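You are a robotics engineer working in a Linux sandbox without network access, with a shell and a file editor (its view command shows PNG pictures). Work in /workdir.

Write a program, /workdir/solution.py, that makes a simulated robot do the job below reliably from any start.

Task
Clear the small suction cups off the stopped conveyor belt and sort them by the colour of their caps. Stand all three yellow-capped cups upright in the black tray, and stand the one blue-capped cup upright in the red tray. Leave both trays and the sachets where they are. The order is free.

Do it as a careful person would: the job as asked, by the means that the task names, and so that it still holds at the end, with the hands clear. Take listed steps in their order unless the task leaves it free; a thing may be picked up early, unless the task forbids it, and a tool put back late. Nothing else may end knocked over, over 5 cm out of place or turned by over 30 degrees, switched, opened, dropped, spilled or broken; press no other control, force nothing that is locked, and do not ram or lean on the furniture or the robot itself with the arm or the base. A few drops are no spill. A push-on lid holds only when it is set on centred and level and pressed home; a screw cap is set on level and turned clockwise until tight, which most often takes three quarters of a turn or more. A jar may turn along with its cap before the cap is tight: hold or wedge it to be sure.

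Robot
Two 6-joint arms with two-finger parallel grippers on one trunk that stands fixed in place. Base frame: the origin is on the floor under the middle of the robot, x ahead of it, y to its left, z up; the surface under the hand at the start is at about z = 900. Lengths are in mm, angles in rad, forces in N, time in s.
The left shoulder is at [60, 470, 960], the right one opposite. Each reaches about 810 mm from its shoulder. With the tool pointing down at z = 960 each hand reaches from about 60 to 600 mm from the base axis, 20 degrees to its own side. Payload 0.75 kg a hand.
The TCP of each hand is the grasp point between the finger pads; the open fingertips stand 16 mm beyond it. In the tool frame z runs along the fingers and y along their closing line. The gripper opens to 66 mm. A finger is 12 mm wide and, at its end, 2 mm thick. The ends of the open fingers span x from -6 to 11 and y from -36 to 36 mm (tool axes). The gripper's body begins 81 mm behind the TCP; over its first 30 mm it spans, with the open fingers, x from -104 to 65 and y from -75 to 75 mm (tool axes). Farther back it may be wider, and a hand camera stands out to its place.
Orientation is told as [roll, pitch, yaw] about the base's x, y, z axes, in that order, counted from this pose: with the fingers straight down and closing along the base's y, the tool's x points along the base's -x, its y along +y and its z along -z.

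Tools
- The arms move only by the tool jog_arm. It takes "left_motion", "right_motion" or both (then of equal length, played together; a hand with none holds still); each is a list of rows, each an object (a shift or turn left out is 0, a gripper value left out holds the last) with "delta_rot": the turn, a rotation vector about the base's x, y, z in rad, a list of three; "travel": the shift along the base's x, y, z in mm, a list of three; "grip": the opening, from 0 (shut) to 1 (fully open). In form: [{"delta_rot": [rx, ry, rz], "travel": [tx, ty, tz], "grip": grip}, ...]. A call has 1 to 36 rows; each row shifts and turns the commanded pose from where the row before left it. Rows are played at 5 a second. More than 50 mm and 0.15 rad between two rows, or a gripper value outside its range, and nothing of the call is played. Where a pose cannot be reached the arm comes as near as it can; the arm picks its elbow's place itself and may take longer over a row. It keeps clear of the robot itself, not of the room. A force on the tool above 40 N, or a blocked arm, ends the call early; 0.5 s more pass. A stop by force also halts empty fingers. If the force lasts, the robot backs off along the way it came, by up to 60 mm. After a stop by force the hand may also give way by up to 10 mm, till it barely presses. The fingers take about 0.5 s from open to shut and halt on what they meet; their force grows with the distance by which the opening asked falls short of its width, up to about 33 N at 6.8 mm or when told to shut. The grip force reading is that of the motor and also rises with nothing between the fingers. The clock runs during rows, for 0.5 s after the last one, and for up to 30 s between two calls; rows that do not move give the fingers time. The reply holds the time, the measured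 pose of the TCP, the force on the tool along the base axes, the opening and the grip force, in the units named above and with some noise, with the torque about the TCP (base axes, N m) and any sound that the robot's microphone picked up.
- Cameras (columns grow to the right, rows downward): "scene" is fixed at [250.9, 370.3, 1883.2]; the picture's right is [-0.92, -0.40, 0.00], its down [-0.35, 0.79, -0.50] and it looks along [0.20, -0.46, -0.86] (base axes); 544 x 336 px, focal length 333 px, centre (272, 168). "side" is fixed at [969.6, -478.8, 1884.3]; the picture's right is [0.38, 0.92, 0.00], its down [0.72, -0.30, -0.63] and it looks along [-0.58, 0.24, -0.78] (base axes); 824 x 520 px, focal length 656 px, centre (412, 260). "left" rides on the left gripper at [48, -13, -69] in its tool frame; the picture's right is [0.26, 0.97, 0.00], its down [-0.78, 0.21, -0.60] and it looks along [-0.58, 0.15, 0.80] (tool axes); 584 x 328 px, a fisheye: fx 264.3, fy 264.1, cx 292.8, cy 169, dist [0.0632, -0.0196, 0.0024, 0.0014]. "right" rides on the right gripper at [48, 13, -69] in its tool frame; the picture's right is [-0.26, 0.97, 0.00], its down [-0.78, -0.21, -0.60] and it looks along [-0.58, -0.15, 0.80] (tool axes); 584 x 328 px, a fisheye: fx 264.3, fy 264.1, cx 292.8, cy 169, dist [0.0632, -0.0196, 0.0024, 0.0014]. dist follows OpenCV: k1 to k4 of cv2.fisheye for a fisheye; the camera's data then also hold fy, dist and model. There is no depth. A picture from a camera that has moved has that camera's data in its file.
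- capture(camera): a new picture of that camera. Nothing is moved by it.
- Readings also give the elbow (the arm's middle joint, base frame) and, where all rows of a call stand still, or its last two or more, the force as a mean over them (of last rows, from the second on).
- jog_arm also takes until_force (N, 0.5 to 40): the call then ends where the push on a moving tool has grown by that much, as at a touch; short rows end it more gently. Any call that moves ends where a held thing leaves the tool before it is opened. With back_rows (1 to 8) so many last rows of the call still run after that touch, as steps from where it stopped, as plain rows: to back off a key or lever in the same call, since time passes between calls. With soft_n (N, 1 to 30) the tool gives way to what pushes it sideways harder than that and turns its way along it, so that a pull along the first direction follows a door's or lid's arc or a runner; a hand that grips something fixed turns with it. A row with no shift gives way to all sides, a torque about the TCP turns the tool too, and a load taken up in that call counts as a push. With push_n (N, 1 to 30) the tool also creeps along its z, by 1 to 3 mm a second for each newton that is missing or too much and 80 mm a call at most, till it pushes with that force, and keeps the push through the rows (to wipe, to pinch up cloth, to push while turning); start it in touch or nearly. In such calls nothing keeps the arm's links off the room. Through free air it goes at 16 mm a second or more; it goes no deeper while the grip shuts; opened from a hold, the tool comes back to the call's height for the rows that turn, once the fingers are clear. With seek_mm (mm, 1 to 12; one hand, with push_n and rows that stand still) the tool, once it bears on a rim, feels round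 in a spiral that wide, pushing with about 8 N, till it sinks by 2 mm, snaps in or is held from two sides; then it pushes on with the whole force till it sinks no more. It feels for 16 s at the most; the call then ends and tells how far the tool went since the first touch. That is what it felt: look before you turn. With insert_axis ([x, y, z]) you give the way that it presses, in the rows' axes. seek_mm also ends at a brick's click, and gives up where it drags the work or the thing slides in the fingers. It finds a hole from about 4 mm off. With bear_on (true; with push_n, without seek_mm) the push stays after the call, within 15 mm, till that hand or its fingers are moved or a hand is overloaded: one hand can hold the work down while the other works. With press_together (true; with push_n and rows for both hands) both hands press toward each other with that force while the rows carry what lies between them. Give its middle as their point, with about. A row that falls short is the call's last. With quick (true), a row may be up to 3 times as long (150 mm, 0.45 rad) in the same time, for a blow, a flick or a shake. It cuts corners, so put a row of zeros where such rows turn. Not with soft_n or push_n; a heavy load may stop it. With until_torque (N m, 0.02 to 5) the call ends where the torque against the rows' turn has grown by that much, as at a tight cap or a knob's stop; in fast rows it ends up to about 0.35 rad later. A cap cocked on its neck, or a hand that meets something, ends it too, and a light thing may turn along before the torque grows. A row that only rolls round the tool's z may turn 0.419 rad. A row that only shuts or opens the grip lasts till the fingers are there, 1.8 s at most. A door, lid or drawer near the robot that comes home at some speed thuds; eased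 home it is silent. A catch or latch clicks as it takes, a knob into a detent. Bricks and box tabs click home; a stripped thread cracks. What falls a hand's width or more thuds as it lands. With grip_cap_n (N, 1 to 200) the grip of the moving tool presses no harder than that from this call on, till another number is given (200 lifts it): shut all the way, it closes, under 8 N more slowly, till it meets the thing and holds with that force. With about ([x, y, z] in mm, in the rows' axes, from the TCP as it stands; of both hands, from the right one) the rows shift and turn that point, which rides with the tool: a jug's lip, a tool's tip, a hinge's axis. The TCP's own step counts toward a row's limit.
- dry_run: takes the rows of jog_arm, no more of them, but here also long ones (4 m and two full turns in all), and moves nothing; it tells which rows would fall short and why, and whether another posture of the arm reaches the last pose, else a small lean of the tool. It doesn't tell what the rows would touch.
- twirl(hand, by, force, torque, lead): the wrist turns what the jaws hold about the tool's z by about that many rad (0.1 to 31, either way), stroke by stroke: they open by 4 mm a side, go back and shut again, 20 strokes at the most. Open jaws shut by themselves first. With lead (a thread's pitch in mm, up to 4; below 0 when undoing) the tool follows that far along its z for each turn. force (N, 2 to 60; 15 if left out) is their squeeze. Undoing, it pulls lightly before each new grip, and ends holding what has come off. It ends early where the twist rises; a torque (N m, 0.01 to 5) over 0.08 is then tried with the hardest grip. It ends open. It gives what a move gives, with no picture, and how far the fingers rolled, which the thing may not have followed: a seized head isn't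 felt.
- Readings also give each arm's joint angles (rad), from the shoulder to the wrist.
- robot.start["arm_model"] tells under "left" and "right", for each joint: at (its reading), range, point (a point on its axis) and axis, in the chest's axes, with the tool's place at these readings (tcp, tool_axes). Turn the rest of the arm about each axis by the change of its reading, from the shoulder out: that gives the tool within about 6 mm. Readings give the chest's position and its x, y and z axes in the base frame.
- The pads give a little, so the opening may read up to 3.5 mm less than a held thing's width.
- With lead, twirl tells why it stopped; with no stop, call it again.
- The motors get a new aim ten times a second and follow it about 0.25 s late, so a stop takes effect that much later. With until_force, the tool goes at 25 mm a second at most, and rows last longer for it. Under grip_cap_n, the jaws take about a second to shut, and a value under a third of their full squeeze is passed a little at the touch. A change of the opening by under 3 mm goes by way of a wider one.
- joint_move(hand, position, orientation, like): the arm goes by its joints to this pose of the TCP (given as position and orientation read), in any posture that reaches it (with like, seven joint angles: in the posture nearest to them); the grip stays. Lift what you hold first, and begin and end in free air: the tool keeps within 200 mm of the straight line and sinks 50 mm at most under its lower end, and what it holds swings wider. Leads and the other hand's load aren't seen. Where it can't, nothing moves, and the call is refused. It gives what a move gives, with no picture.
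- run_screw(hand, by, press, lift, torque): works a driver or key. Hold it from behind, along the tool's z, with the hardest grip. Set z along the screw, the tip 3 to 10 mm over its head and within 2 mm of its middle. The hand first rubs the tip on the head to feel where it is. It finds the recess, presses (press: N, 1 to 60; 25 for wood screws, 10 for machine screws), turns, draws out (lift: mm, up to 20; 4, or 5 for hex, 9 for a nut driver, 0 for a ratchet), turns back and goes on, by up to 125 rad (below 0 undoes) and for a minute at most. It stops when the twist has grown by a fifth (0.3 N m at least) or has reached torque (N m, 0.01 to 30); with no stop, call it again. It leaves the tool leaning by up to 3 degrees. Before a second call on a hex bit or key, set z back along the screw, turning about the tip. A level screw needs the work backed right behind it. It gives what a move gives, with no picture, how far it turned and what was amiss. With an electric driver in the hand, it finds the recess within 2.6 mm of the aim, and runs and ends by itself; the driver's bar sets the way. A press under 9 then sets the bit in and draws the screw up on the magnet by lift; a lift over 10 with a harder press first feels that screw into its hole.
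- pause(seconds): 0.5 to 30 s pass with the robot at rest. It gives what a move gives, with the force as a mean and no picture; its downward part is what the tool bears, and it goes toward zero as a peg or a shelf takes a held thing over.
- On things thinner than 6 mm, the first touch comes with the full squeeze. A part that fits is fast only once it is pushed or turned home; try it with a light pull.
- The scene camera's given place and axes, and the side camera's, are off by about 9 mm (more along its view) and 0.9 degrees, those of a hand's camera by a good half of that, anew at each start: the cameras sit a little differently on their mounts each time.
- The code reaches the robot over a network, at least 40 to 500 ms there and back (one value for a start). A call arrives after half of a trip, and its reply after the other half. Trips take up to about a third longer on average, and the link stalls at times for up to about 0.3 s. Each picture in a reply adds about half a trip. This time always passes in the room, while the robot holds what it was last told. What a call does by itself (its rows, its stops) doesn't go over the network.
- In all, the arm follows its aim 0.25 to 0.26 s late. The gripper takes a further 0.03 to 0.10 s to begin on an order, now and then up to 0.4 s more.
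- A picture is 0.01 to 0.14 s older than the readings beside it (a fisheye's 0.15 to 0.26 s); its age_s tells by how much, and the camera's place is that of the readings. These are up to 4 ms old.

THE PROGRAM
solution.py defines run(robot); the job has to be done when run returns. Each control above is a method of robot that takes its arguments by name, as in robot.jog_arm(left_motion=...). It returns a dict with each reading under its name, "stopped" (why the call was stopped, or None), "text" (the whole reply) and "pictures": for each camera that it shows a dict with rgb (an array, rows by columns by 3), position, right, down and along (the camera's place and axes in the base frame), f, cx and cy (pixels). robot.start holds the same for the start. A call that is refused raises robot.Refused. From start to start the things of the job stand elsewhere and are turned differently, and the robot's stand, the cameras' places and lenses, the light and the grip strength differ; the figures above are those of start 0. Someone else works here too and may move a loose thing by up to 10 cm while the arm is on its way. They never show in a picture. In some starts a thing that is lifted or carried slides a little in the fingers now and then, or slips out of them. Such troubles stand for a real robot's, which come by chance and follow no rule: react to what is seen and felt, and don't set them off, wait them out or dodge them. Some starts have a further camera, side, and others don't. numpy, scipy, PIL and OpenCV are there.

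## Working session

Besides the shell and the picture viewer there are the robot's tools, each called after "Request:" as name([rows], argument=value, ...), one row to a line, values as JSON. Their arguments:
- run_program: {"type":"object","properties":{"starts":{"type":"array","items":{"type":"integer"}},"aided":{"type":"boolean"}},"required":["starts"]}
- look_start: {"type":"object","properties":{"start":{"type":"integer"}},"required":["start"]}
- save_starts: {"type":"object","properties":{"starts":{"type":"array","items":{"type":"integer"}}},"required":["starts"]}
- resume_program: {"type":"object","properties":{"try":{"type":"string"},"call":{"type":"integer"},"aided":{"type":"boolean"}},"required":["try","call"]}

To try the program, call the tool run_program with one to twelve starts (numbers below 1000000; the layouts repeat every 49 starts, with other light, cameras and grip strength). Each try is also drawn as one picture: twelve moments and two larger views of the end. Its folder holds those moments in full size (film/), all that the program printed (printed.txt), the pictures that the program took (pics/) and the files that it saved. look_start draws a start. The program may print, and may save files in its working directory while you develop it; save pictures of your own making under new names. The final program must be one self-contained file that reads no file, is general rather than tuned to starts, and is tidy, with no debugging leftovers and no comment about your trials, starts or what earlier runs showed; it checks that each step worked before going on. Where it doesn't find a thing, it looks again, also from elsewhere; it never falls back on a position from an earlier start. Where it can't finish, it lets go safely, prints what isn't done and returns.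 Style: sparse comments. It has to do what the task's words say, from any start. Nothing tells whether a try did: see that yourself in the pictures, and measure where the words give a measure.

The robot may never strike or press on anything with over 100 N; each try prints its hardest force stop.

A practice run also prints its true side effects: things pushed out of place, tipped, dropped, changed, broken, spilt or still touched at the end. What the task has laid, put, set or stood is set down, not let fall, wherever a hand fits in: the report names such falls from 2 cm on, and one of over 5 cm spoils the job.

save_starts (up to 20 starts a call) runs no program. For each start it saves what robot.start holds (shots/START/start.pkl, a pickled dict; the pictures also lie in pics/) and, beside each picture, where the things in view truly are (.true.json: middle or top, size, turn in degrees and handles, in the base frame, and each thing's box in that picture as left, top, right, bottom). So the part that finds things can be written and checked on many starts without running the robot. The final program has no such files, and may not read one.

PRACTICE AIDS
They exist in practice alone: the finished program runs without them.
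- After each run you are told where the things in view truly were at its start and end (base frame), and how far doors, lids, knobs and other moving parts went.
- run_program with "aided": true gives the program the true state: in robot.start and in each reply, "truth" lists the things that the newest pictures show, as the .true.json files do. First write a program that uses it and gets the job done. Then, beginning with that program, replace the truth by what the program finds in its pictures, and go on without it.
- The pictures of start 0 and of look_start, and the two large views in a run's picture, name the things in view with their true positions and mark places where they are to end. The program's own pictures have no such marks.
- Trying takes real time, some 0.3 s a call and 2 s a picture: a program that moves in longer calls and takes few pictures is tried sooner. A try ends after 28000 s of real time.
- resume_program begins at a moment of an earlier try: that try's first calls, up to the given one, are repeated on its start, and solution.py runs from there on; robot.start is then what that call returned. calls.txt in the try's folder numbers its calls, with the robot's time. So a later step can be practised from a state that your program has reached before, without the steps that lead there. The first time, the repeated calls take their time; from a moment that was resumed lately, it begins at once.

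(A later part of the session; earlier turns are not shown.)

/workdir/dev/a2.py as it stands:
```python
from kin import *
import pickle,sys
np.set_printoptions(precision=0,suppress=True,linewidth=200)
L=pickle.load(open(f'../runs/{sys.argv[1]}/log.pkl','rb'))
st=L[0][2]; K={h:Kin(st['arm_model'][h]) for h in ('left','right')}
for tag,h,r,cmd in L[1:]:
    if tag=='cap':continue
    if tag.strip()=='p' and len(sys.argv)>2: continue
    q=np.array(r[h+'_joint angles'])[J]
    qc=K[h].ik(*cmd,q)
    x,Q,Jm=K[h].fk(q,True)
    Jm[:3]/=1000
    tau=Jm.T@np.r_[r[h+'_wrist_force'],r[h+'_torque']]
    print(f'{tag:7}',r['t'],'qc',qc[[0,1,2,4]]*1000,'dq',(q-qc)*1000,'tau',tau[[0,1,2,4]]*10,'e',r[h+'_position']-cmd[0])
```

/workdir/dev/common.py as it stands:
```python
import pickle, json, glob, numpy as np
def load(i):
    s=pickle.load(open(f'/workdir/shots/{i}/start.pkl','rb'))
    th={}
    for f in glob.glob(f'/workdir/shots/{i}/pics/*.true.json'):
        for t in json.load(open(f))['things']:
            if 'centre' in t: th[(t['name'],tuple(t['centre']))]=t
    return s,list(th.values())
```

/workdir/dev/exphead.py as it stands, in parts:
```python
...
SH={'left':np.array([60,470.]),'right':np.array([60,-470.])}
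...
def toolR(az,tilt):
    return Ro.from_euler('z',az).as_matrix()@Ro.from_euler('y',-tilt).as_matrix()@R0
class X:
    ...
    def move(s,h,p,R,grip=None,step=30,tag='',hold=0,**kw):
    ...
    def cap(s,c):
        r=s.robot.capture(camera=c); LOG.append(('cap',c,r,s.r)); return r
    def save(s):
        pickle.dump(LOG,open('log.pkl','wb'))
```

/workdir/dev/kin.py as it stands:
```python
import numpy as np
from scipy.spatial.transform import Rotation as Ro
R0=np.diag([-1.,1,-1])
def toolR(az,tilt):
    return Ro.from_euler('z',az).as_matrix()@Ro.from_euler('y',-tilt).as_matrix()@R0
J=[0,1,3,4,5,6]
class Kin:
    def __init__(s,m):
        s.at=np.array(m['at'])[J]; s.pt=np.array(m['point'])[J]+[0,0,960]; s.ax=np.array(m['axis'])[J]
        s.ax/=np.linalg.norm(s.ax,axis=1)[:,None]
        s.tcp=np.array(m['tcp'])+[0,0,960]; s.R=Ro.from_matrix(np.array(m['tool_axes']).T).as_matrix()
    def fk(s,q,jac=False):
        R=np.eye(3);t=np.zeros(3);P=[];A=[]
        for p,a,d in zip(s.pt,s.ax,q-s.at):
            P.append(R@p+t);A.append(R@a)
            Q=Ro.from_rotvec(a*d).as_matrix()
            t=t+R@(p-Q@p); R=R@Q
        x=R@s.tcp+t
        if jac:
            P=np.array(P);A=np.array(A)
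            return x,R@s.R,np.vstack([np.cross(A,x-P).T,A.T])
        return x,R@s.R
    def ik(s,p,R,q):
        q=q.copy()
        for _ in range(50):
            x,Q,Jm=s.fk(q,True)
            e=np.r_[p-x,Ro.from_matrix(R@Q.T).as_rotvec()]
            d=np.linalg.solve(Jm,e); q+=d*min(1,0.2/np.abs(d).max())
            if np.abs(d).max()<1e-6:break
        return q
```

```bash
cd /workdir/dev; python3 a2.py $(ls ../runs | tail -1)
```

```text
go      3.0 qc [ 565.  662.  692. 1189.] dq [-1. -1.  3. 19. 17. -9.] tau [ 9. 13. 37. 36.] e [-4. -0. -3.]
down    4.8 qc [565. 627. 954. 961.] dq [ -5.  19.  -3.  24.   9. -20.] tau [ -0. -29. -47. -28.] e [ -1.  -1. -11.]
null    5.7 qc [565. 627. 954. 961.] dq [ -5.  19.  -3.  24.   9. -22.] tau [ 12. -17. -32. -19.] e [ -1.  -1. -11.]
null    6.6 qc [565. 627. 954. 961.] dq [ -5.  19.  -3.  24.   9. -22.] tau [ -3. -17. -30. -18.] e [ -1.  -1. -12.]
null    7.5 qc [565. 627. 954. 961.] dq [ -5.  19.  -3.  24.   8. -22.] tau [  3. -16. -29. -17.] e [ -1.  -1. -12.]
null    8.4 qc [565. 627. 954. 961.] dq [ -5.  19.  -1.  24.   8. -22.] tau [  3. -12. -23. -14.] e [ -1.  -1. -12.]
null    9.3 qc [565. 627. 954. 961.] dq [ -5.  17.  -1.  24.   8. -22.] tau [  5. -11. -23. -15.] e [ -1.  -0. -12.]
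hold10  12.2 qc [565. 627. 954. 961.] dq [ -5.  17.   1.  24.   8. -22.] tau [  2. -13. -30. -19.] e [ -1.  -0. -12.]
hold10  15.0 qc [565. 627. 954. 961.] dq [ -6.  17.   1.  26.   8. -22.] tau [  2.  -8. -22. -15.] e [ -1.  -0. -12.]
hold10  17.9 qc [565. 627. 954. 961.] dq [ -6.  17.   2.  26.   6. -22.] tau [ -1.  -8. -19. -13.] e [ -1.   0. -12.]
up      19.8 qc [ 565.  662.  692. 1189.] dq [ -6.   6.  -8.  24.  10. -20.] tau [ 2. 41. 75. 60.] e [-0. -0. -2.]
hold10  22.7 qc [ 565.  662.  692. 1189.] dq [ -6.   8. -11.  24.  12. -20.] tau [ 4. 31. 61. 50.] e [-0. -0. -2.]
hold10  25.6 qc [ 565.  662.  692. 1189.] dq [ -6.   8. -13.  24.  12. -20.] tau [ 6. 26. 49. 40.] e [ 0. -0. -2.]
hold10  28.5 qc [ 565.  662.  692. 1189.] dq [ -6.  10. -15.  24.  14. -20.] tau [ 6. 19. 37. 31.] e [ 0. -0. -2.]
d4      29.4 qc [ 565.  656.  715. 1171.] dq [ -6.  14. -24.  24.  19. -20.] tau [ -2. -40. -40. -22.] e [ 0. -0. -1.]
d4      30.3 qc [ 565.  651.  738. 1154.] dq [ -6.  16. -10.  24.  14. -20.] tau [  2. -39. -51. -33.] e [-0. -0. -7.]
d4      31.2 qc [ 565.  647.  759. 1137.] dq [ -6.  18. -15.  24.  17. -20.] tau [  6. -34. -49. -32.] e [ 0. -0. -7.]
d4      32.1 qc [ 565.  643.  779. 1120.] dq [ -6.  22. -25.  24.  23. -20.] tau [ -1. -35. -50. -33.] e [ 1. -0. -6.]
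d4      33.0 qc [ 565.  640.  798. 1104.] dq [ -6.  23. -21.  24.  22. -20.] tau [ -1. -33. -54. -37.] e [ 1. -0. -8.]
d4      33.9 qc [ 565.  637.  817. 1089.] dq [ -6.  24.  -9.  24.  14. -20.] tau [  3. -26. -56. -42.] e [  0.  -0. -13.]
d4      34.7 qc [ 565.  634.  834. 1074.] dq [ -8.  26.  -3.  24.  12. -20.] tau [  0. -31. -64. -47.] e [  0.   0. -16.]
d4      35.6 qc [ 565.  632.  851. 1059.] dq [ -8.  26.  -1.  24.   9. -20.] tau [  9. -30. -64. -47.] e [  0.   0. -17.]
d4      36.5 qc [ 565.  631.  868. 1044.] dq [ -8.  25.  -4.  24.  14. -20.] tau [ -2. -25. -62. -46.] e [ -0.   0. -16.]
d4      37.4 qc [ 565.  629.  883. 1030.] dq [ -8.  27. -10.  24.  15. -20.] tau [ -4. -30. -63. -44.] e [  1.   0. -15.]
d4      38.3 qc [ 565.  628.  899. 1015.] dq [ -8.  26.  -4.  24.  13. -20.] tau [ -2. -22. -60. -44.] e [ -0.   1. -17.]
d4      39.2 qc [ 565.  628.  913. 1002.] dq [ -8.  25.  -4.  24.  12. -20.] tau [ -2. -23. -58. -42.] e [  0.   1. -16.]
d4      40.0 qc [565. 627. 927. 988.] dq [ -8.  26.  -2.  24.  10. -22.] tau [ -1. -21. -59. -43.] e [  0.   1. -16.]
d4      40.9 qc [565. 627. 941. 974.] dq [ -8.  24.   7.  26.   7. -23.] tau [  2. -22. -63. -45.] e [ -1.   1. -19.]
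d4      41.9 qc [565. 627. 954. 961.] dq [ -8.  24.   2.  26.   8. -25.] tau [ -1. -24. -61. -42.] e [ -0.   1. -16.]
u4      42.7 qc [565. 627. 941. 974.] dq [ -8.  24.  17.  26.  -2. -25.] tau [ 5. 33. 17.  0.] e [ -1.   2. -21.]
u4      43.6 qc [565. 627. 927. 988.] dq [ -8.  24.  17.  26.   0. -25.] tau [ 4. 51. 49. 22.] e [ -1.   2. -22.]
u4      44.5 qc [ 565.  628.  913. 1002.] dq [ -8.  23.  17.  26.  -2. -25.] tau [ 3. 48. 47. 21.] e [ -1.   1. -22.]
u4      45.4 qc [ 565.  628.  899. 1015.] dq [ -8.  23.  17.  26.  -1. -25.] tau [ 1. 47. 47. 22.] e [ -1.   1. -22.]
u4      46.3 qc [ 565.  629.  883. 1030.] dq [ -8.  24.  21.  26.  -2. -25.] tau [ 5. 40. 41. 18.] e [ -1.   1. -23.]
u4      47.2 qc [ 565.  631.  868. 1044.] dq [ -8.  22.  17.  26.  -2. -25.] tau [12. 49. 51. 25.] e [ -0.   1. -21.]
u4      48.0 qc [ 565.  632.  851. 1059.] dq [ -8.  22.   2.  26.   6. -25.] tau [-7. 43. 54. 31.] e [  0.   0. -16.]
u4      48.9 qc [ 565.  634.  834. 1074.] dq [ -8.  20.   6.  26.   5. -25.] tau [ 6. 38. 52. 32.] e [  0.   1. -16.]
u4      49.8 qc [ 565.  637.  817. 1089.] dq [ -8.  19.   9.  28.   5. -25.] tau [-1. 43. 53. 31.] e [ -0.   1. -16.]
u4      50.7 qc [ 565.  640.  798. 1104.] dq [ -8.  16.  10.  28.   3. -25.] tau [ 4. 36. 48. 29.] e [ -0.   1. -15.]
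u4      51.6 qc [ 565.  643.  779. 1120.] dq [ -8.  15.   1.  28.   7. -25.] tau [ 5. 44. 61. 40.] e [  0.   1. -11.]
u4      52.5 qc [ 565.  647.  759. 1137.] dq [ -8.  11.  14.  28.   1. -25.] tau [ 2. 44. 58. 37.] e [ -0.   1. -13.]
u4      53.4 qc [ 565.  651.  738. 1154.] dq [ -8.  10.   2.  26.   7. -25.] tau [ 1. 44. 67. 47.] e [-0.  1. -8.]
u4      54.2 qc [ 565.  656.  715. 1171.] dq [ -8.   7.   9.  26.   4. -25.] tau [ 2. 41. 65. 48.] e [-1.  1. -8.]
u4      55.1 qc [ 565.  662.  692. 1189.] dq [ -8.   1.  22.  26.  -4. -23.] tau [-1. 46. 66. 47.] e [ -1.   1. -10.]
backoff 56.4 qc [ 565.  576.  600. 1366.] dq [-13.  44.  -8.  26.  15. -22.] tau [ 1. 50. 33.  8.] e [  6.  -0. -24.]
along   57.3 qc [ 565.  586.  600. 1356.] dq [-13.  34. -17.  26.  25. -22.] tau [ 5. 27. 19.  9.] e [  3.   1. -16.]
along   58.2 qc [ 565.  597.  598. 1347.] dq [-13.  24. -22.  26.  28. -22.] tau [ 4. 44. 56. 45.] e [ 1.  2. -9.]
along   59.1 qc [ 565.  609.  596. 1338.] dq [-13.  11. -18.  26.  27. -22.] tau [ 3. 21. 39. 38.] e [-0.  3. -3.]
along   59.9 qc [ 565.  621.  592. 1330.] dq [-13.  -1. -13.  26.  21. -22.] tau [ -2. -17.  -1.  11.] e [-1.  4.  3.]
along   60.8 qc [ 565.  633.  587. 1322.] dq [-12.   4. -13.  24.  24. -18.] tau [-5. 22. 46. 46.] e [-1.  3.  0.]
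along   61.7 qc [ 565.  646.  581. 1315.] dq [-10.   5. -12.  24.  24. -18.] tau [-2. 33. 59. 56.] e [-1.  3. -1.]
along   62.6 qc [ 565.  660.  574. 1309.] dq [-10.  10. -15.  24.  24. -18.] tau [-2. 39. 69. 65.] e [-1.  2. -3.]
along   63.5 qc [ 565.  674.  566. 1303.] dq [-10.  10. -20.  24.  29. -18.] tau [ 5. 40. 69. 66.] e [-1.  2. -2.]
along   64.5 qc [ 565.  689.  556. 1297.] dq [-10.   7. -15.  24.  24. -16.] tau [-3. 21. 47. 49.] e [-1.  2. -1.]
along   65.3 qc [ 565.  704.  546. 1293.] dq [-10.  15. -28.  24.  30. -16.] tau [-3. 39. 67. 64.] e [-0.  2. -2.]
along   66.2 qc [ 565.  720.  533. 1289.] dq [-10.   8. -16.  24.  23. -16.] tau [-3. 23. 46. 47.] e [-1.  2. -1.]
along   67.1 qc [ 565.  737.  519. 1286.] dq [-10.   8. -18.  24.  26. -16.] tau [-0. 36. 64. 63.] e [-1.  3. -2.]
along   68.1 qc [ 565.  755.  503. 1284.] dq [-10.  11. -21.  24.  27. -16.] tau [ 2. 32. 60. 61.] e [-1.  2. -2.]
along   69.0 qc [ 565.  774.  485. 1284.] dq [-10.  -1.  -2.  24.  15. -16.] tau [ 1.  5. 25. 32.] e [-1.  3. -0.]
along   69.8 qc [ 565.  794.  464. 1284.] dq [-10.   2.  -3.  24.  20. -16.] tau [-2. 38. 60. 60.] e [-1.  3. -3.]
```

```bash
cd /workdir; cat dev/exphead.py - > solution.py <<'E'
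import builtins
def run(robot):
    x=X(robot); z=np.array([0,0,1.])
    def cups(name): return [np.array(t['centre']) for t in x.r['truth'] if name in t['name']]
    x.r=dict(x.r); 
    for h in ('left','right'):
        home=x.cmd[h]
        cs=cups('yellow')
        c=max(cs,key=lambda c:c[0]) if h=='left' else min(cs,key=lambda c:np.linalg.norm(c[:2]-SH[h]))
        r=np.linalg.norm(c[:2]-SH[h]); tilt=0.5
        while np.hypot(r-200*np.sin(tilt),20+200*np.cos(tilt))>592: tilt+=0.02
        az=np.arctan2(*(c[:2]-SH[h])[::-1]); R=toolR(az,tilt); a=R[:,2]
        g=c-8*a-2.5*R[:,0]+3*z
        x.move(h,g-150*a,R,tag='pre')
        for d in (110,80,50,25,10,0):
            x.move(h,g-d*a,R,step=10,tag=f'd{d}',hold=1); x.cap(h)
        x.move(h,g,R,grip=0.0,tag='shut',hold=2); x.cap(h)
        x.move(h,g+40*z,R,step=10,tag='lift'); x.cap(h)
        x.move(h,g+100*z-20*a,R,step=10,tag='lift')
        sg=1 if h=='left' else -1
        for (px,py) in ((520,30),(520,150),(520,260),(420,300),(620,260),(520,30)):
            p=np.array([px,py*sg,1020.]); 
            x.move(h,p,toolR(np.arctan2(*(p[:2]-SH[h])[::-1]),tilt),tag='carry')
        x.cap('side')
        x.move(h,g+60*z-30*a,R,tag='back')
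        x.move(h,g-20*a,R,step=10,tag='back')
        for d in (10,5,0,-4,-8): x.move(h,g-d*a,R,step=10,tag=f'put{d}')
        x.move(h,g-8*a*-1,R,grip=1,tag='open',hold=2)
        x.move(h,g+50*z,R,step=10,tag='up')
        x.move(h,*home,tag='home')
    h='left'; cam=robot.start['pictures']['side']
    al=cam['along']; az=np.arctan2(al[1],al[0])+np.pi/2
    if np.cos(az+0.5)<0: az+=np.pi
    for t in (0.0,0.9):
        x.move(h,[520,200,1080],toolR((az+np.pi)%(2*np.pi)-np.pi,t),tag='show'); x.cap('side'); x.cap('scene')
    x.save()
import sys
E
```

```text
(no output)
```

Request:
run_program(starts=[3], aided=true)

```text
start 3: the program ran to its end; ended at 93 s after 76 calls; force stops 0; side effects: none; picture: runs/007_start3/film.png
truly, at the start (base frame, mm): yellow-capped suction cup middle [545.0, -17.0, 921.0], turned 24.0 degrees; black parts tray top [534.0, -180.0, 904.0], turned 103.0 degrees; yellow-capped suction cup middle [473.0, 53.0, 921.0], turned -107.0 degrees; yellow-capped suction cup middle [660.0, 136.0, 921.0], turned 112.0 degrees; blue-capped suction cup middle [470.0, 140.0, 921.0], turned 85.0 degrees; red hold tray top [500.0, 260.0, 904.0], turned 90.0 degrees; black parts tray middle [534.0, -180.0, 914.0], turned 103.0 degrees; red hold tray middle [500.0, 260.0, 914.0], turned 90.0 degrees; weed killer sachet middle [420.0, 370.0, 903.0], turned -172.0 degrees
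truly, at the end (base frame, mm): yellow-capped suction cup middle [469.0, -6.0, 921.0], turned 22.0 degrees; black parts tray top [534.0, -180.0, 904.0], turned 103.0 degrees; yellow-capped suction cup middle [473.0, 53.0, 921.0], turned -107.0 degrees; yellow-capped suction cup middle [664.0, 136.0, 921.0], turned 112.0 degrees; blue-capped suction cup middle [470.0, 140.0, 921.0], turned 85.0 degrees; red hold tray top [500.0, 260.0, 904.0], turned 90.0 degrees; red hold tray middle [500.0, 260.0, 914.0], turned 90.0 degrees; weed killer sachet middle [420.0, 370.0, 903.0], turned -172.0 degrees; black parts tray middle [534.0, -180.0, 914.0], turned 103.0 degrees; weed killer sachet middle [435.0, 570.0, 903.0], turned 166.0 degrees
truly, parts that move: belt direction switch turns from 0 (shut) to 60 (open) degrees: 0 at the start, 0 to 0 on the way, 0 at the end; belt speed switch turns from 0 (shut) to 60 (open) degrees: 0 at the start, 0 to 0 on the way, 0 at the end; check scale tare button slides from 0 (shut) to 2 (open) mm: -0 at the start, -0 to -0 on the way, -0 at the end
22.1 940.6] err [-4.6 -5.5 -4.9] rot [-0.2  1.3  0.5] F [-20.2, -17.3, -2.6] 65.9 None
d0 r 56.7 cmd [543.4 -18.5 932.1] err [-4.2 -5.5 -6.2] rot [-0.2  1.3  0.5] F [-20.0, -20.2, -2.3] 65.9 None
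shut r 59.0 cmd [543.4 -18.5 932.1] err [-3.1 -4.2 -5.3] rot [-0.2  1.   0.5] F [-5.6, -6.2, 1.2] 0.0 None
lift r 60.7 cmd [543.4 -18.5 972.1] err [-2.1 -2.7 -5.6] rot [-0.1  0.9  0.6] F [-23.1, -21.8, -7.7] 0.0 None
lift r 63.3 cmd [ 535.7  -25.7 1049.1] err [-1.9 -1.3 -3.4] rot [-0.   0.9  0.7] F [-22.6, -20.4, -11.0] 0.0 None
carry r 64.4 cmd [ 520.  -30. 1020.] err [  1.4  -1.4 -23.8] rot [-1.2  2.5  0.1] F [24.6, 22.3, 5.7] 0.0 None
carry r 65.9 cmd [ 520. -150. 1020.] err [ -0.8   0.3 -17.8] rot [-0.6  2.3  0.7] F [17.1, 13.0, 3.5] 0.0 None
carry r 67.4 cmd [ 520. -260. 1020.] err [ -1.3   4.7 -13.3] rot [-0.1  2.1  0.7] F [16.9, 8.1, 2.9] 0.0 None
carry r 68.8 cmd [ 420. -300. 1020.] err [-0.7 -0.3 -4.7] rot [-0.1  1.5  0.3] F [12.6, 4.9, 4.7] 0.0 None
carry r 71.0 cmd [ 620. -260. 1020.] err [-4.2 -0.5 -3.1] rot [0.4 1.1 1.1] F [-21.2, -7.6, -6.8] 0.0 None
carry r 73.5 cmd [ 520.  -30. 1020.] err [-2.1 -2.7 -5.3] rot [-0.2  1.2  0.3] F [-21.8, -20.2, -8.5] 0.0 None
back r 74.6 cmd [ 531.8  -29.3 1017.5] err [-3.3 -0.8 -5.9] rot [0.1 1.  0.5] F [-23.2, -21.4, -9.4] 0.0 None
back r 76.7 cmd [535.7 -25.7 949.1] err [-1.  -0.9  1.5] rot [0.3 0.5 0.5] F [3.8, 5.1, 6.3] 0.0 None
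put10 r 77.5 cmd [539.6 -22.1 940.6] err [-4.1 -3.9 -6.4] rot [-0.3  1.2  0.4] F [-20.4, -17.7, -2.9] 0.0 None
put5 r 78.4 cmd [541.5 -20.3 936.3] err [-4.1 -4.2 -5.4] rot [-0.3  1.2  0.4] F [-20.3, -19.1, -3.4] 0.0 None
put0 r 79.3 cmd [543.4 -18.5 932.1] err [-4.2 -4.5 -5.3] rot [-0.3  1.2  0.4] F [-21.3, -18.9, -2.6] 0.0 None
put-4 r 80.2 cmd [545.  -17.  928.7] err [-3.4 -3.5 -4.9] rot [-0.1  1.   0.4] F [-22.0, -20.5, -3.8] 0.0 None
put-8 r 81.0 cmd [546.5 -15.6 925.3] err [-3.9 -4.1 -5.4] rot [-0.2  1.1  0.4] F [-21.4, -20.0, -3.3] 0.0 None
open r 82.7 cmd [546.5 -15.6 925.3] err [-2.7 -2.3 -4.8] rot [0.1 1.1 0.4] F [-2.9, -2.3, 2.4] 65.9 None
up r 84.6 cmd [543.4 -18.5 982.1] err [ -2.4  -1.4 -22.1] rot [-0.9  2.   0.7] F [-11.4, -10.3, -9.0] 65.9 None
home r 87.4 cmd [ 266.5 -114.6 1094.1] err [ 5.6  4.  -7.3] rot [-0.7  0.1  0.3] F [10.7, 17.2, 6.7] 65.9 None
show l 90.0 cmd [ 520.  200. 1080.] err [-41.6 -15.4   8.6] rot [-0.4  1.   9.1] F [-11.0, 7.8, -4.8] 65.8 None
show l 92.8 cmd [ 520.  200. 1080.] err [-41.  -17.2  -6.4] rot [-3.2  8.1  4.3] F [15.5, -7.9, 3.3] 65.8 None
```

```bash
cd /workdir/dev; cat > a3.py <<'E'
from kin import *
import pickle,sys,cv2
np.set_printoptions(precision=1,suppress=True,linewidth=200)
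L=pickle.load(open(f'../runs/{sys.argv[1]}/log.pkl','rb'))
ims=[]
for tag,h,r,cmd in L[1:]:
    if tag=='cap':
        if h in('left','right'): ims.append(r['pictures'][h]['rgb'])
        continue
    p=np.array(r[h+'_position']); R=Ro.from_euler('xyz',r[h+'_orientation']).as_matrix()@R0
    cs=[t for t in r['truth'] if 'yellow' in t['name']]
    if not cs: continue
    t=min(cs,key=lambda t:np.linalg.norm(t['centre']-p))
    print(f'{tag:6}',h[0],p,'ez %.1f'%(p[2]-cmd[0][2]),'cup',t['centre'],t['tilt'],t['yaw'],'in tool',R.T@(t['centre']-p),r[h+'_width'],r[h+'_grasp_force'])
ims=ims[:9]
cv2.imwrite('m.png',np.vstack([np.hstack(ims[k:k+3]) for k in range(0,9,3)])[...,::-1])
E
python3 a3.py 007_start3 | head -34
```

```text
pre    l [ 570.6  185.1 1047.8] ez -2.6 cup [660.0, 136.0, 921.0] 0 112.0 in tool [ -5.9   3.2 162.6] 65.9 0.0
d110   l [ 593.7  172.9 1016.3] ez -2.5 cup [660.0, 136.0, 921.0] 0 112.0 in tool [ -3.2   2.1 121.8] 65.9 0.0
d80    l [610.6 163.6 991.4] ez -3.7 cup [660.0, 136.0, 921.0] 0 112.0 in tool [-2.8  1.5 90.3] 65.9 0.0
d50    l [626.9 154.8 969.2] ez -2.2 cup [660.0, 136.0, 921.0] 0 112.0 in tool [-1.4  0.7 61.4] 65.9 0.0
d25    l [639.8 147.7 948.2] ez -3.4 cup [660.0, 136.0, 921.0] 0 112.0 in tool [-2.3  0.2 35.8] 65.9 0.0
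d10    l [648.8 142.8 936.6] ez -3.2 cup [660.0, 136.0, 921.0] 0 112.0 in tool [-1.  -0.2 20.3] 65.9 0.0
d0     l [653.6 140.1 928.6] ez -3.3 cup [660.0, 136.0, 921.0] 0 112.0 in tool [-1.4 -0.3 10.7] 65.9 0.0
shut   l [654.4 139.7 928.9] ez -3.0 cup [662.0, 137.0, 922.0] 0 112.0 in tool [-2.1  1.5 10.3] 26.7 32.8
lift   l [654.4 140.  960.2] ez -11.7 cup [661.0, 138.0, 953.0] 0 112.0 in tool [-1.1  1.7  9.8] 26.7 32.9
lift   l [ 644.8  145.5 1045.1] ez -2.6 cup [652.0, 143.0, 1038.0] 0 112.0 in tool [-1.6  1.5 10.2] 26.7 33.0
carry  l [520.   33.4 991.4] ez -28.6 cup [526.0, 31.0, 983.0] 2 97.0 in tool [-0.1  2.6 10.3] 26.7 32.0
carry  l [ 518.3  151.8 1003.5] ez -16.5 cup [525.0, 149.0, 996.0] 2 106.0 in tool [-1.4  1.7 10.2] 26.7 32.6
carry  l [ 520.9  262.8 1006.7] ez -13.3 cup [528.0, 260.0, 999.0] 1 116.0 in tool [-1.6  0.6 10.7] 26.7 32.7
carry  l [ 417.5  298.6 1014.6] ez -5.4 cup [425.0, 297.0, 1007.0] 1 115.0 in tool [-1.4  1.9 10.5] 26.7 33.0
carry  l [ 613.9  261.3 1017.5] ez -2.5 cup [621.0, 259.0, 1011.0] 0 120.0 in tool [-1.9  0.6  9.7] 26.7 32.6
carry  l [ 521.    32.8 1017. ] ez -3.0 cup [528.0, 30.0, 1009.0] 0 97.0 in tool [-0.7  3.  10.6] 26.7 32.6
back   l [ 639.1  147.5 1010.7] ez -4.9 cup [646.0, 145.0, 1004.0] 0 112.0 in tool [-1.7  1.4  9.7] 26.7 32.7
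back   l [644.2 144.7 951.3] ez 3.6 cup [651.0, 142.0, 944.0] 1 112.0 in tool [-1.3  1.1 10.2] 26.7 32.5
put10  l [648.4 143.3 936.2] ez -3.6 cup [656.0, 141.0, 929.0] 1 112.0 in tool [-1.9  1.9 10.4] 26.7 32.8
put5   l [650.4 142.5 931.8] ez -4.0 cup [658.0, 140.0, 925.0] 1 112.0 in tool [-2.2  1.7 10.1] 26.7 32.2
put0   l [654.4 140.1 928.8] ez -3.1 cup [662.0, 138.0, 922.0] 0 112.0 in tool [-2.  2. 10.] 26.7 32.6
put-4  l [656.8 139.2 928.7] ez 0.0 cup [664.0, 137.0, 922.0] 0 112.0 in tool [-1.8  1.8  9.8] 26.7 32.8
put-8  l [657.6 138.2 928.5] ez 3.0 cup [665.0, 136.0, 922.0] 1 112.0 in tool [-2.   1.8  9.7] 26.7 32.2
open   l [657.7 138.1 924.3] ez -1.2 cup [664.0, 136.0, 921.0] 0 112.0 in tool [-3.2  1.4  6.5] 65.8 0.0
up     l [655.9 138.9 969.7] ez -12.2 cup [664.0, 136.0, 921.0] 0 112.0 in tool [22.1  2.3 44.2] 65.8 0.0
home   l [ 275.9   93.2 1106.6] ez -13.7 cup [473.0, 53.0, 921.0] 0 -107.0 in tool [-200.4  -44.8  180.9] 65.8 0.1
pre    r [ 480.1  -75.9 1056.2] ez -3.0 cup [545.0, -17.0, 921.0] 0 24.0 in tool [ -6.   -3.4 161. ] 65.9 0.0
d110   r [ 496.4  -61.8 1021.3] ez -4.0 cup [545.0, -17.0, 921.0] 0 24.0 in tool [ -4.8  -2.2 120. ] 65.9 0.0
d80    r [509.3 -50.5 994.3] ez -5.6 cup [483.0, -8.0, 921.0] 0 21.0 in tool [29.4 48.  68.6] 65.9 0.1
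d50    r [520.7 -40.6 969.4] ez -5.1 cup [469.0, -6.0, 921.0] 0 22.0 in tool [37.  60.1 35.1] 65.9 0.0
d25    r [529.7 -32.3 948.9] ez -4.4 cup [469.0, -6.0, 921.0] 0 22.0 in tool [37.  60.5 11.1] 65.9 0.0
d10    r [535.  -27.6 935.7] ez -4.9 cup [469.0, -6.0, 921.0] 0 22.0 in tool [36.2 60.9 -3.8] 65.9 0.1
d0     r [539.2 -24.  925.9] ez -6.2 cup [469.0, -6.0, 921.0] 0 22.0 in tool [ 35.9  61.3 -15. ] 65.9 0.1
shut   r [540.3 -22.7 926.8] ez -5.3 cup [469.0, -6.0, 921.0] 0 22.0 in tool [ 37.7  61.2 -15.4] 0.0 26.2
```

View /workdir/dev/m.png

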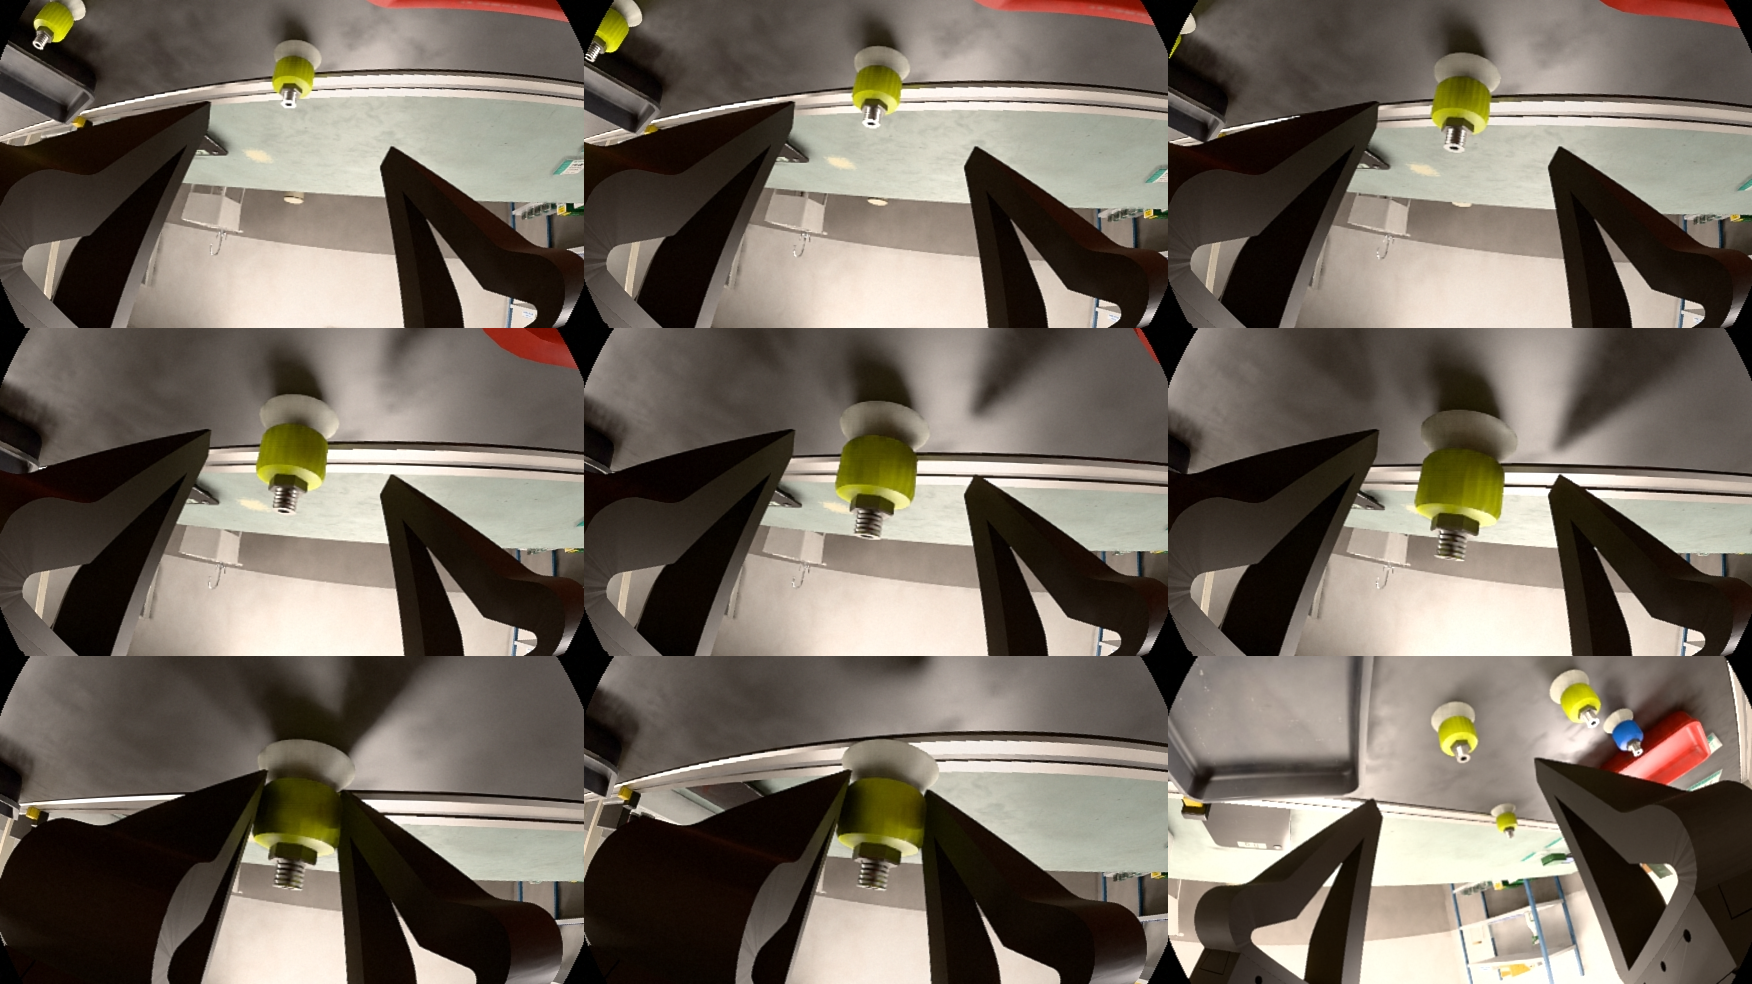

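```bash
cd /workdir/dev; cat > a4.py <<'E'
from kin import *
import pickle,sys,cv2
L=pickle.load(open(f'../runs/007_start3/log.pkl','rb'))
ims=[]
for tag,h,r,last in L[1:]:
    if tag=='cap' and h in('side','scene'):
        p=r['pictures'][h]
        for hh in ('left','right'):
            x=np.array(last[hh+'_position']); R=Ro.from_euler('xyz',last[hh+'_orientation']).as_matrix()@R0
            if x[0]<450: continue
            def pr(v):
                d=v-p['position']; return np.array([p['cx']+p['f']*(d@p['right'])/(d@p['along']),p['cy']+p['f']*(d@p['down'])/(d@p['along'])])
            c=pr(x-70*R[:,2]); w=int(p['f']*160/np.linalg.norm(x-p['position'])); k=560/(2*w)
            M=np.array([[k,0,280-k*c[0]],[0,k,280-k*c[1]]])
            im=cv2.warpAffine((255*(p['rgb']/255.)**0.55).astype(np.uint8),M,(560,560),flags=cv2.INTER_CUBIC)
            for q,col in (([0,0,0],(255,0,0)),([65,0,-81],(0,255,0)),([65,0,-111],(0,255,0)),([-104,0,-111],(0,0,255)),([48,-13 if hh=='left' else 13,-69],(255,255,0))):
                u=M@np.r_[pr(x+R@q),1]; cv2.circle(im,(int(u[0]),int(u[1])),3,col,-1)
            ims.append(im)
print(len(ims))
cv2.imwrite('m.png',np.vstack([np.hstack(ims[k:k+3]) for k in range(0,6,3)])[...,::-1])
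E
python3 a4.py
```

```text
6
```

View /workdir/dev/m.png

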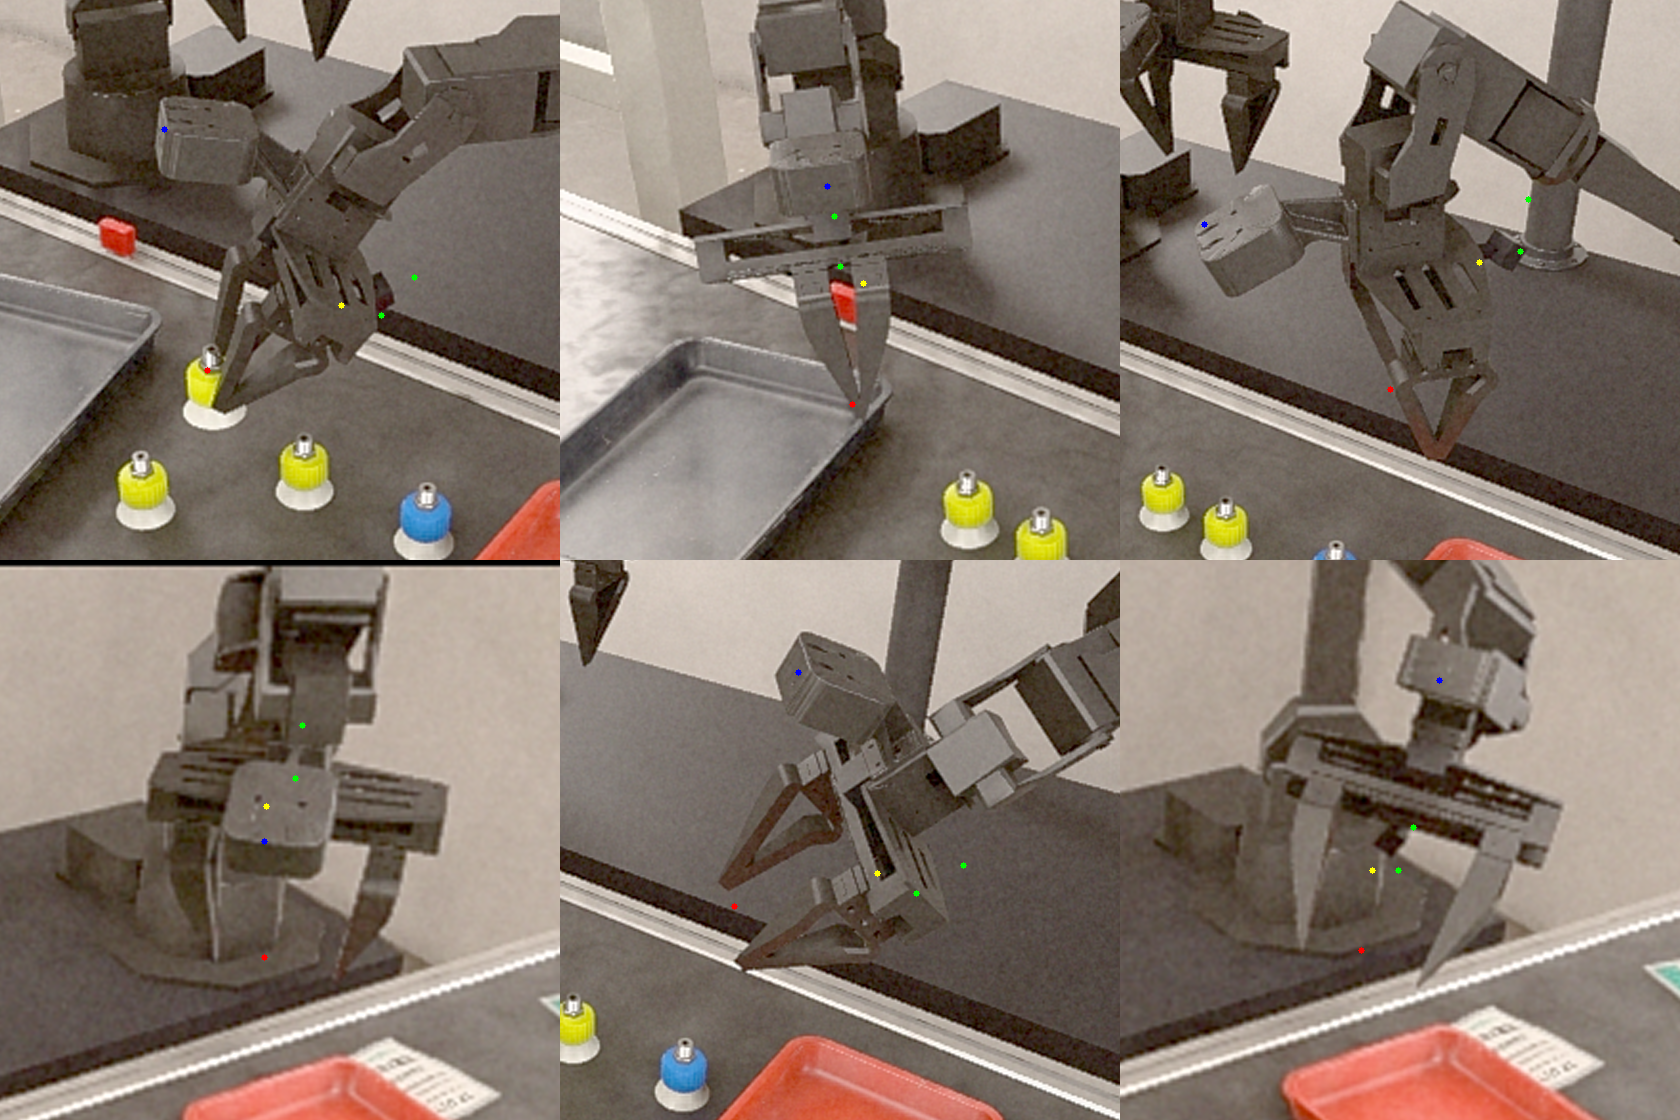

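```bash
cd /workdir/dev; cat > z3.py <<'E'
from common import *
import cv2
rows=[]
for i in (17,22,32,54):
    s,_=load(i); rows.append(np.vstack([cv2.resize(s['pictures'][c]['rgb'],(440,272),interpolation=cv2.INTER_AREA) for c in ('scene','side')]))
cv2.imwrite('m.png',np.hstack(rows)[...,::-1])
E
python3 z3.py
```

```text
(no output)
```

View /workdir/dev/m.png

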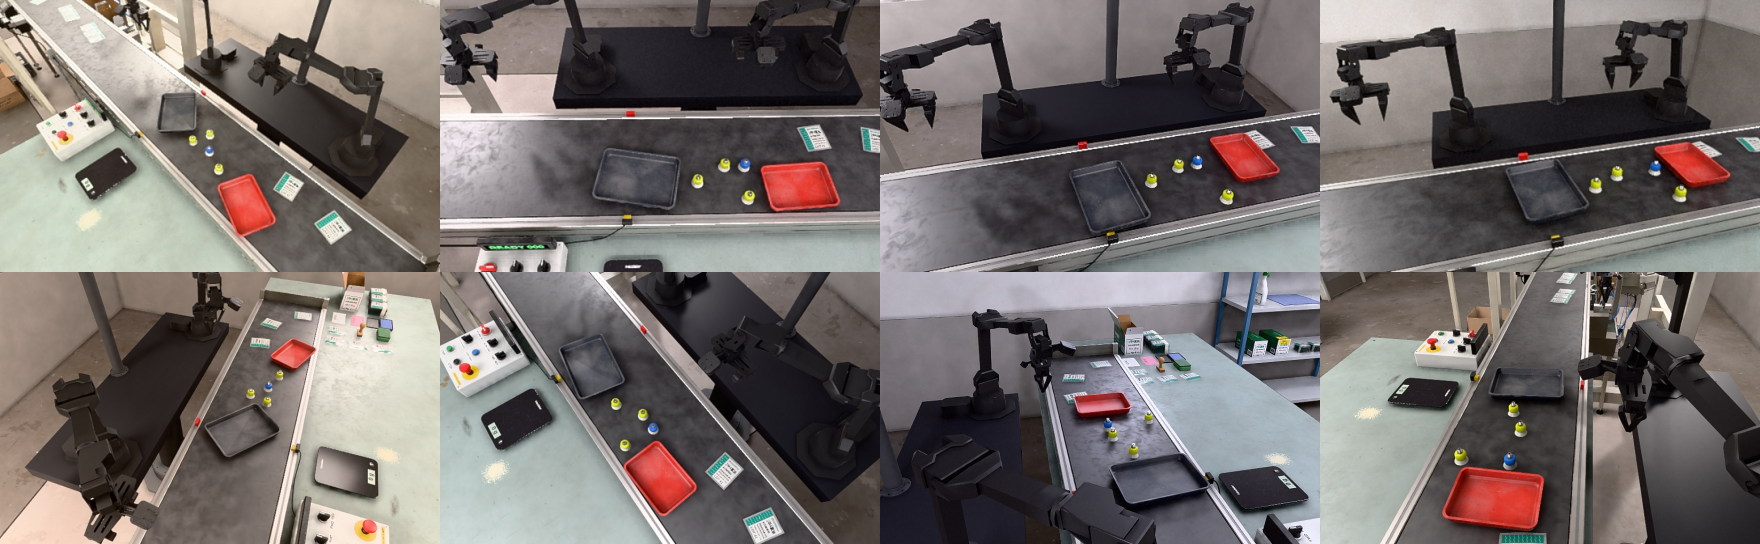

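Request:
save_starts(starts=[66,71,81,100,101,102,103,104,105,106,107,108,109,110,111,112,113,114,116,117])

```text
shots/66: start.pkl, pics/000_scene.true.json, pics/000_right.true.json, pics/000_left.true.json, pics/000_side.true.json
shots/71: start.pkl, pics/000_scene.true.json, pics/000_right.true.json, pics/000_left.true.json, pics/000_side.true.json
shots/81: start.pkl, pics/000_scene.true.json, pics/000_right.true.json, pics/000_left.true.json, pics/000_side.true.json
shots/100: start.pkl, pics/000_scene.true.json, pics/000_right.true.json, pics/000_left.true.json, pics/000_side.true.json
shots/101: start.pkl, pics/000_scene.true.json, pics/000_right.true.json, pics/000_left.true.json, pics/000_side.true.json
shots/102: start.pkl, pics/000_scene.true.json, pics/000_right.true.json, pics/000_left.true.json, pics/000_side.true.json
shots/103: start.pkl, pics/000_scene.true.json, pics/000_right.true.json, pics/000_left.true.json, pics/000_side.true.json
shots/104: start.pkl, pics/000_scene.true.json, pics/000_right.true.json, pics/000_left.true.json, pics/000_side.true.json
shots/105: start.pkl, pics/000_scene.true.json, pics/000_right.true.json, pics/000_left.true.json, pics/000_side.true.json
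shots/106: start.pkl, pics/000_scene.true.json, pics/000_right.true.json, pics/000_left.true.json, pics/000_side.true.json
shots/107: start.pkl, pics/000_scene.true.json, pics/000_right.true.json, pics/000_left.true.json, pics/000_side.true.json
shots/108: start.pkl, pics/000_scene.true.json, pics/000_right.true.json, pics/000_left.true.json, pics/000_side.true.json
shots/109: start.pkl, pics/000_scene.true.json, pics/000_right.true.json, pics/000_left.true.json, pics/000_side.true.json
shots/110: start.pkl, pics/000_scene.true.json, pics/000_right.true.json, pics/000_left.true.json, pics/000_side.true.json
shots/111: start.pkl, pics/000_scene.true.json, pics/000_right.true.json, pics/000_left.true.json, pics/000_side.true.json
shots/112: start.pkl, pics/000_scene.true.json, pics/000_right.true.json, pics/000_left.true.json, pics/000_side.true.json
shots/113: start.pkl, pics/000_scene.true.json, pics/000_right.true.json, pics/000_left.true.json, pics/000_side.true.json
shots/114: start.pkl, pics/000_scene.true.json, pics/000_right.true.json, pics/000_left.true.json, pics/000_side.true.json
shots/116: start.pkl, pics/000_scene.true.json, pics/000_right.true.json, pics/000_left.true.json, pics/000_side.true.json
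shots/117: start.pkl, pics/000_scene.true.json, pics/000_right.true.json, pics/000_left.true.json, pics/000_side.true.json
```

```bash
cd /workdir/dev; cat >> common.py <<'E'
import os
IDS=sorted(int(d) for d in os.listdir('/workdir/shots'))
def truth(i):
    th={}
    for j in IDS:
        if j%49==i%49:
            for f in glob.glob(f'/workdir/shots/{j}/pics/*.true.json'):
                for t in json.load(open(f))['things']:
                    if 'centre' in t: th[(t['name'],tuple(t['centre']))]=t
    return list(th.values())
def start(i): return pickle.load(open(f'/workdir/shots/{i}/start.pkl','rb'))
E
cat > z4.py <<'E'
from common import *
import cv2
ims=[]
for i in (0,2,3,4,5,6,8,10,11,13,19,44):
    s=start(i); th=truth(i); t=[t for t in th if 'black' in t['name']][0]
    for c in ('scene','side'):
        p=s['pictures'][c]
        a=np.radians(t['yaw']); g=np.arange(-170,170,1.25); U,V=np.meshgrid(g[30:-30],g)
        P=np.stack([t['centre'][0]+U*np.cos(a)-V*np.sin(a),t['centre'][1]+U*np.sin(a)+V*np.cos(a),U*0+928],-1)-p['position']
        z=P@p['along']; im=cv2.remap(p['rgb'],np.float32(p['cx']+p['f']*(P@p['right'])/z),np.float32(p['cy']+p['f']*(P@p['down'])/z),cv2.INTER_CUBIC)
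        ims.append((255*(im/255.)**0.6).astype(np.uint8))
cv2.imwrite('m.png',np.vstack([np.hstack(ims[k:k+8]) for k in range(0,24,8)])[...,::-1])
E
python3 z4.py
```

```text
(no output)
```

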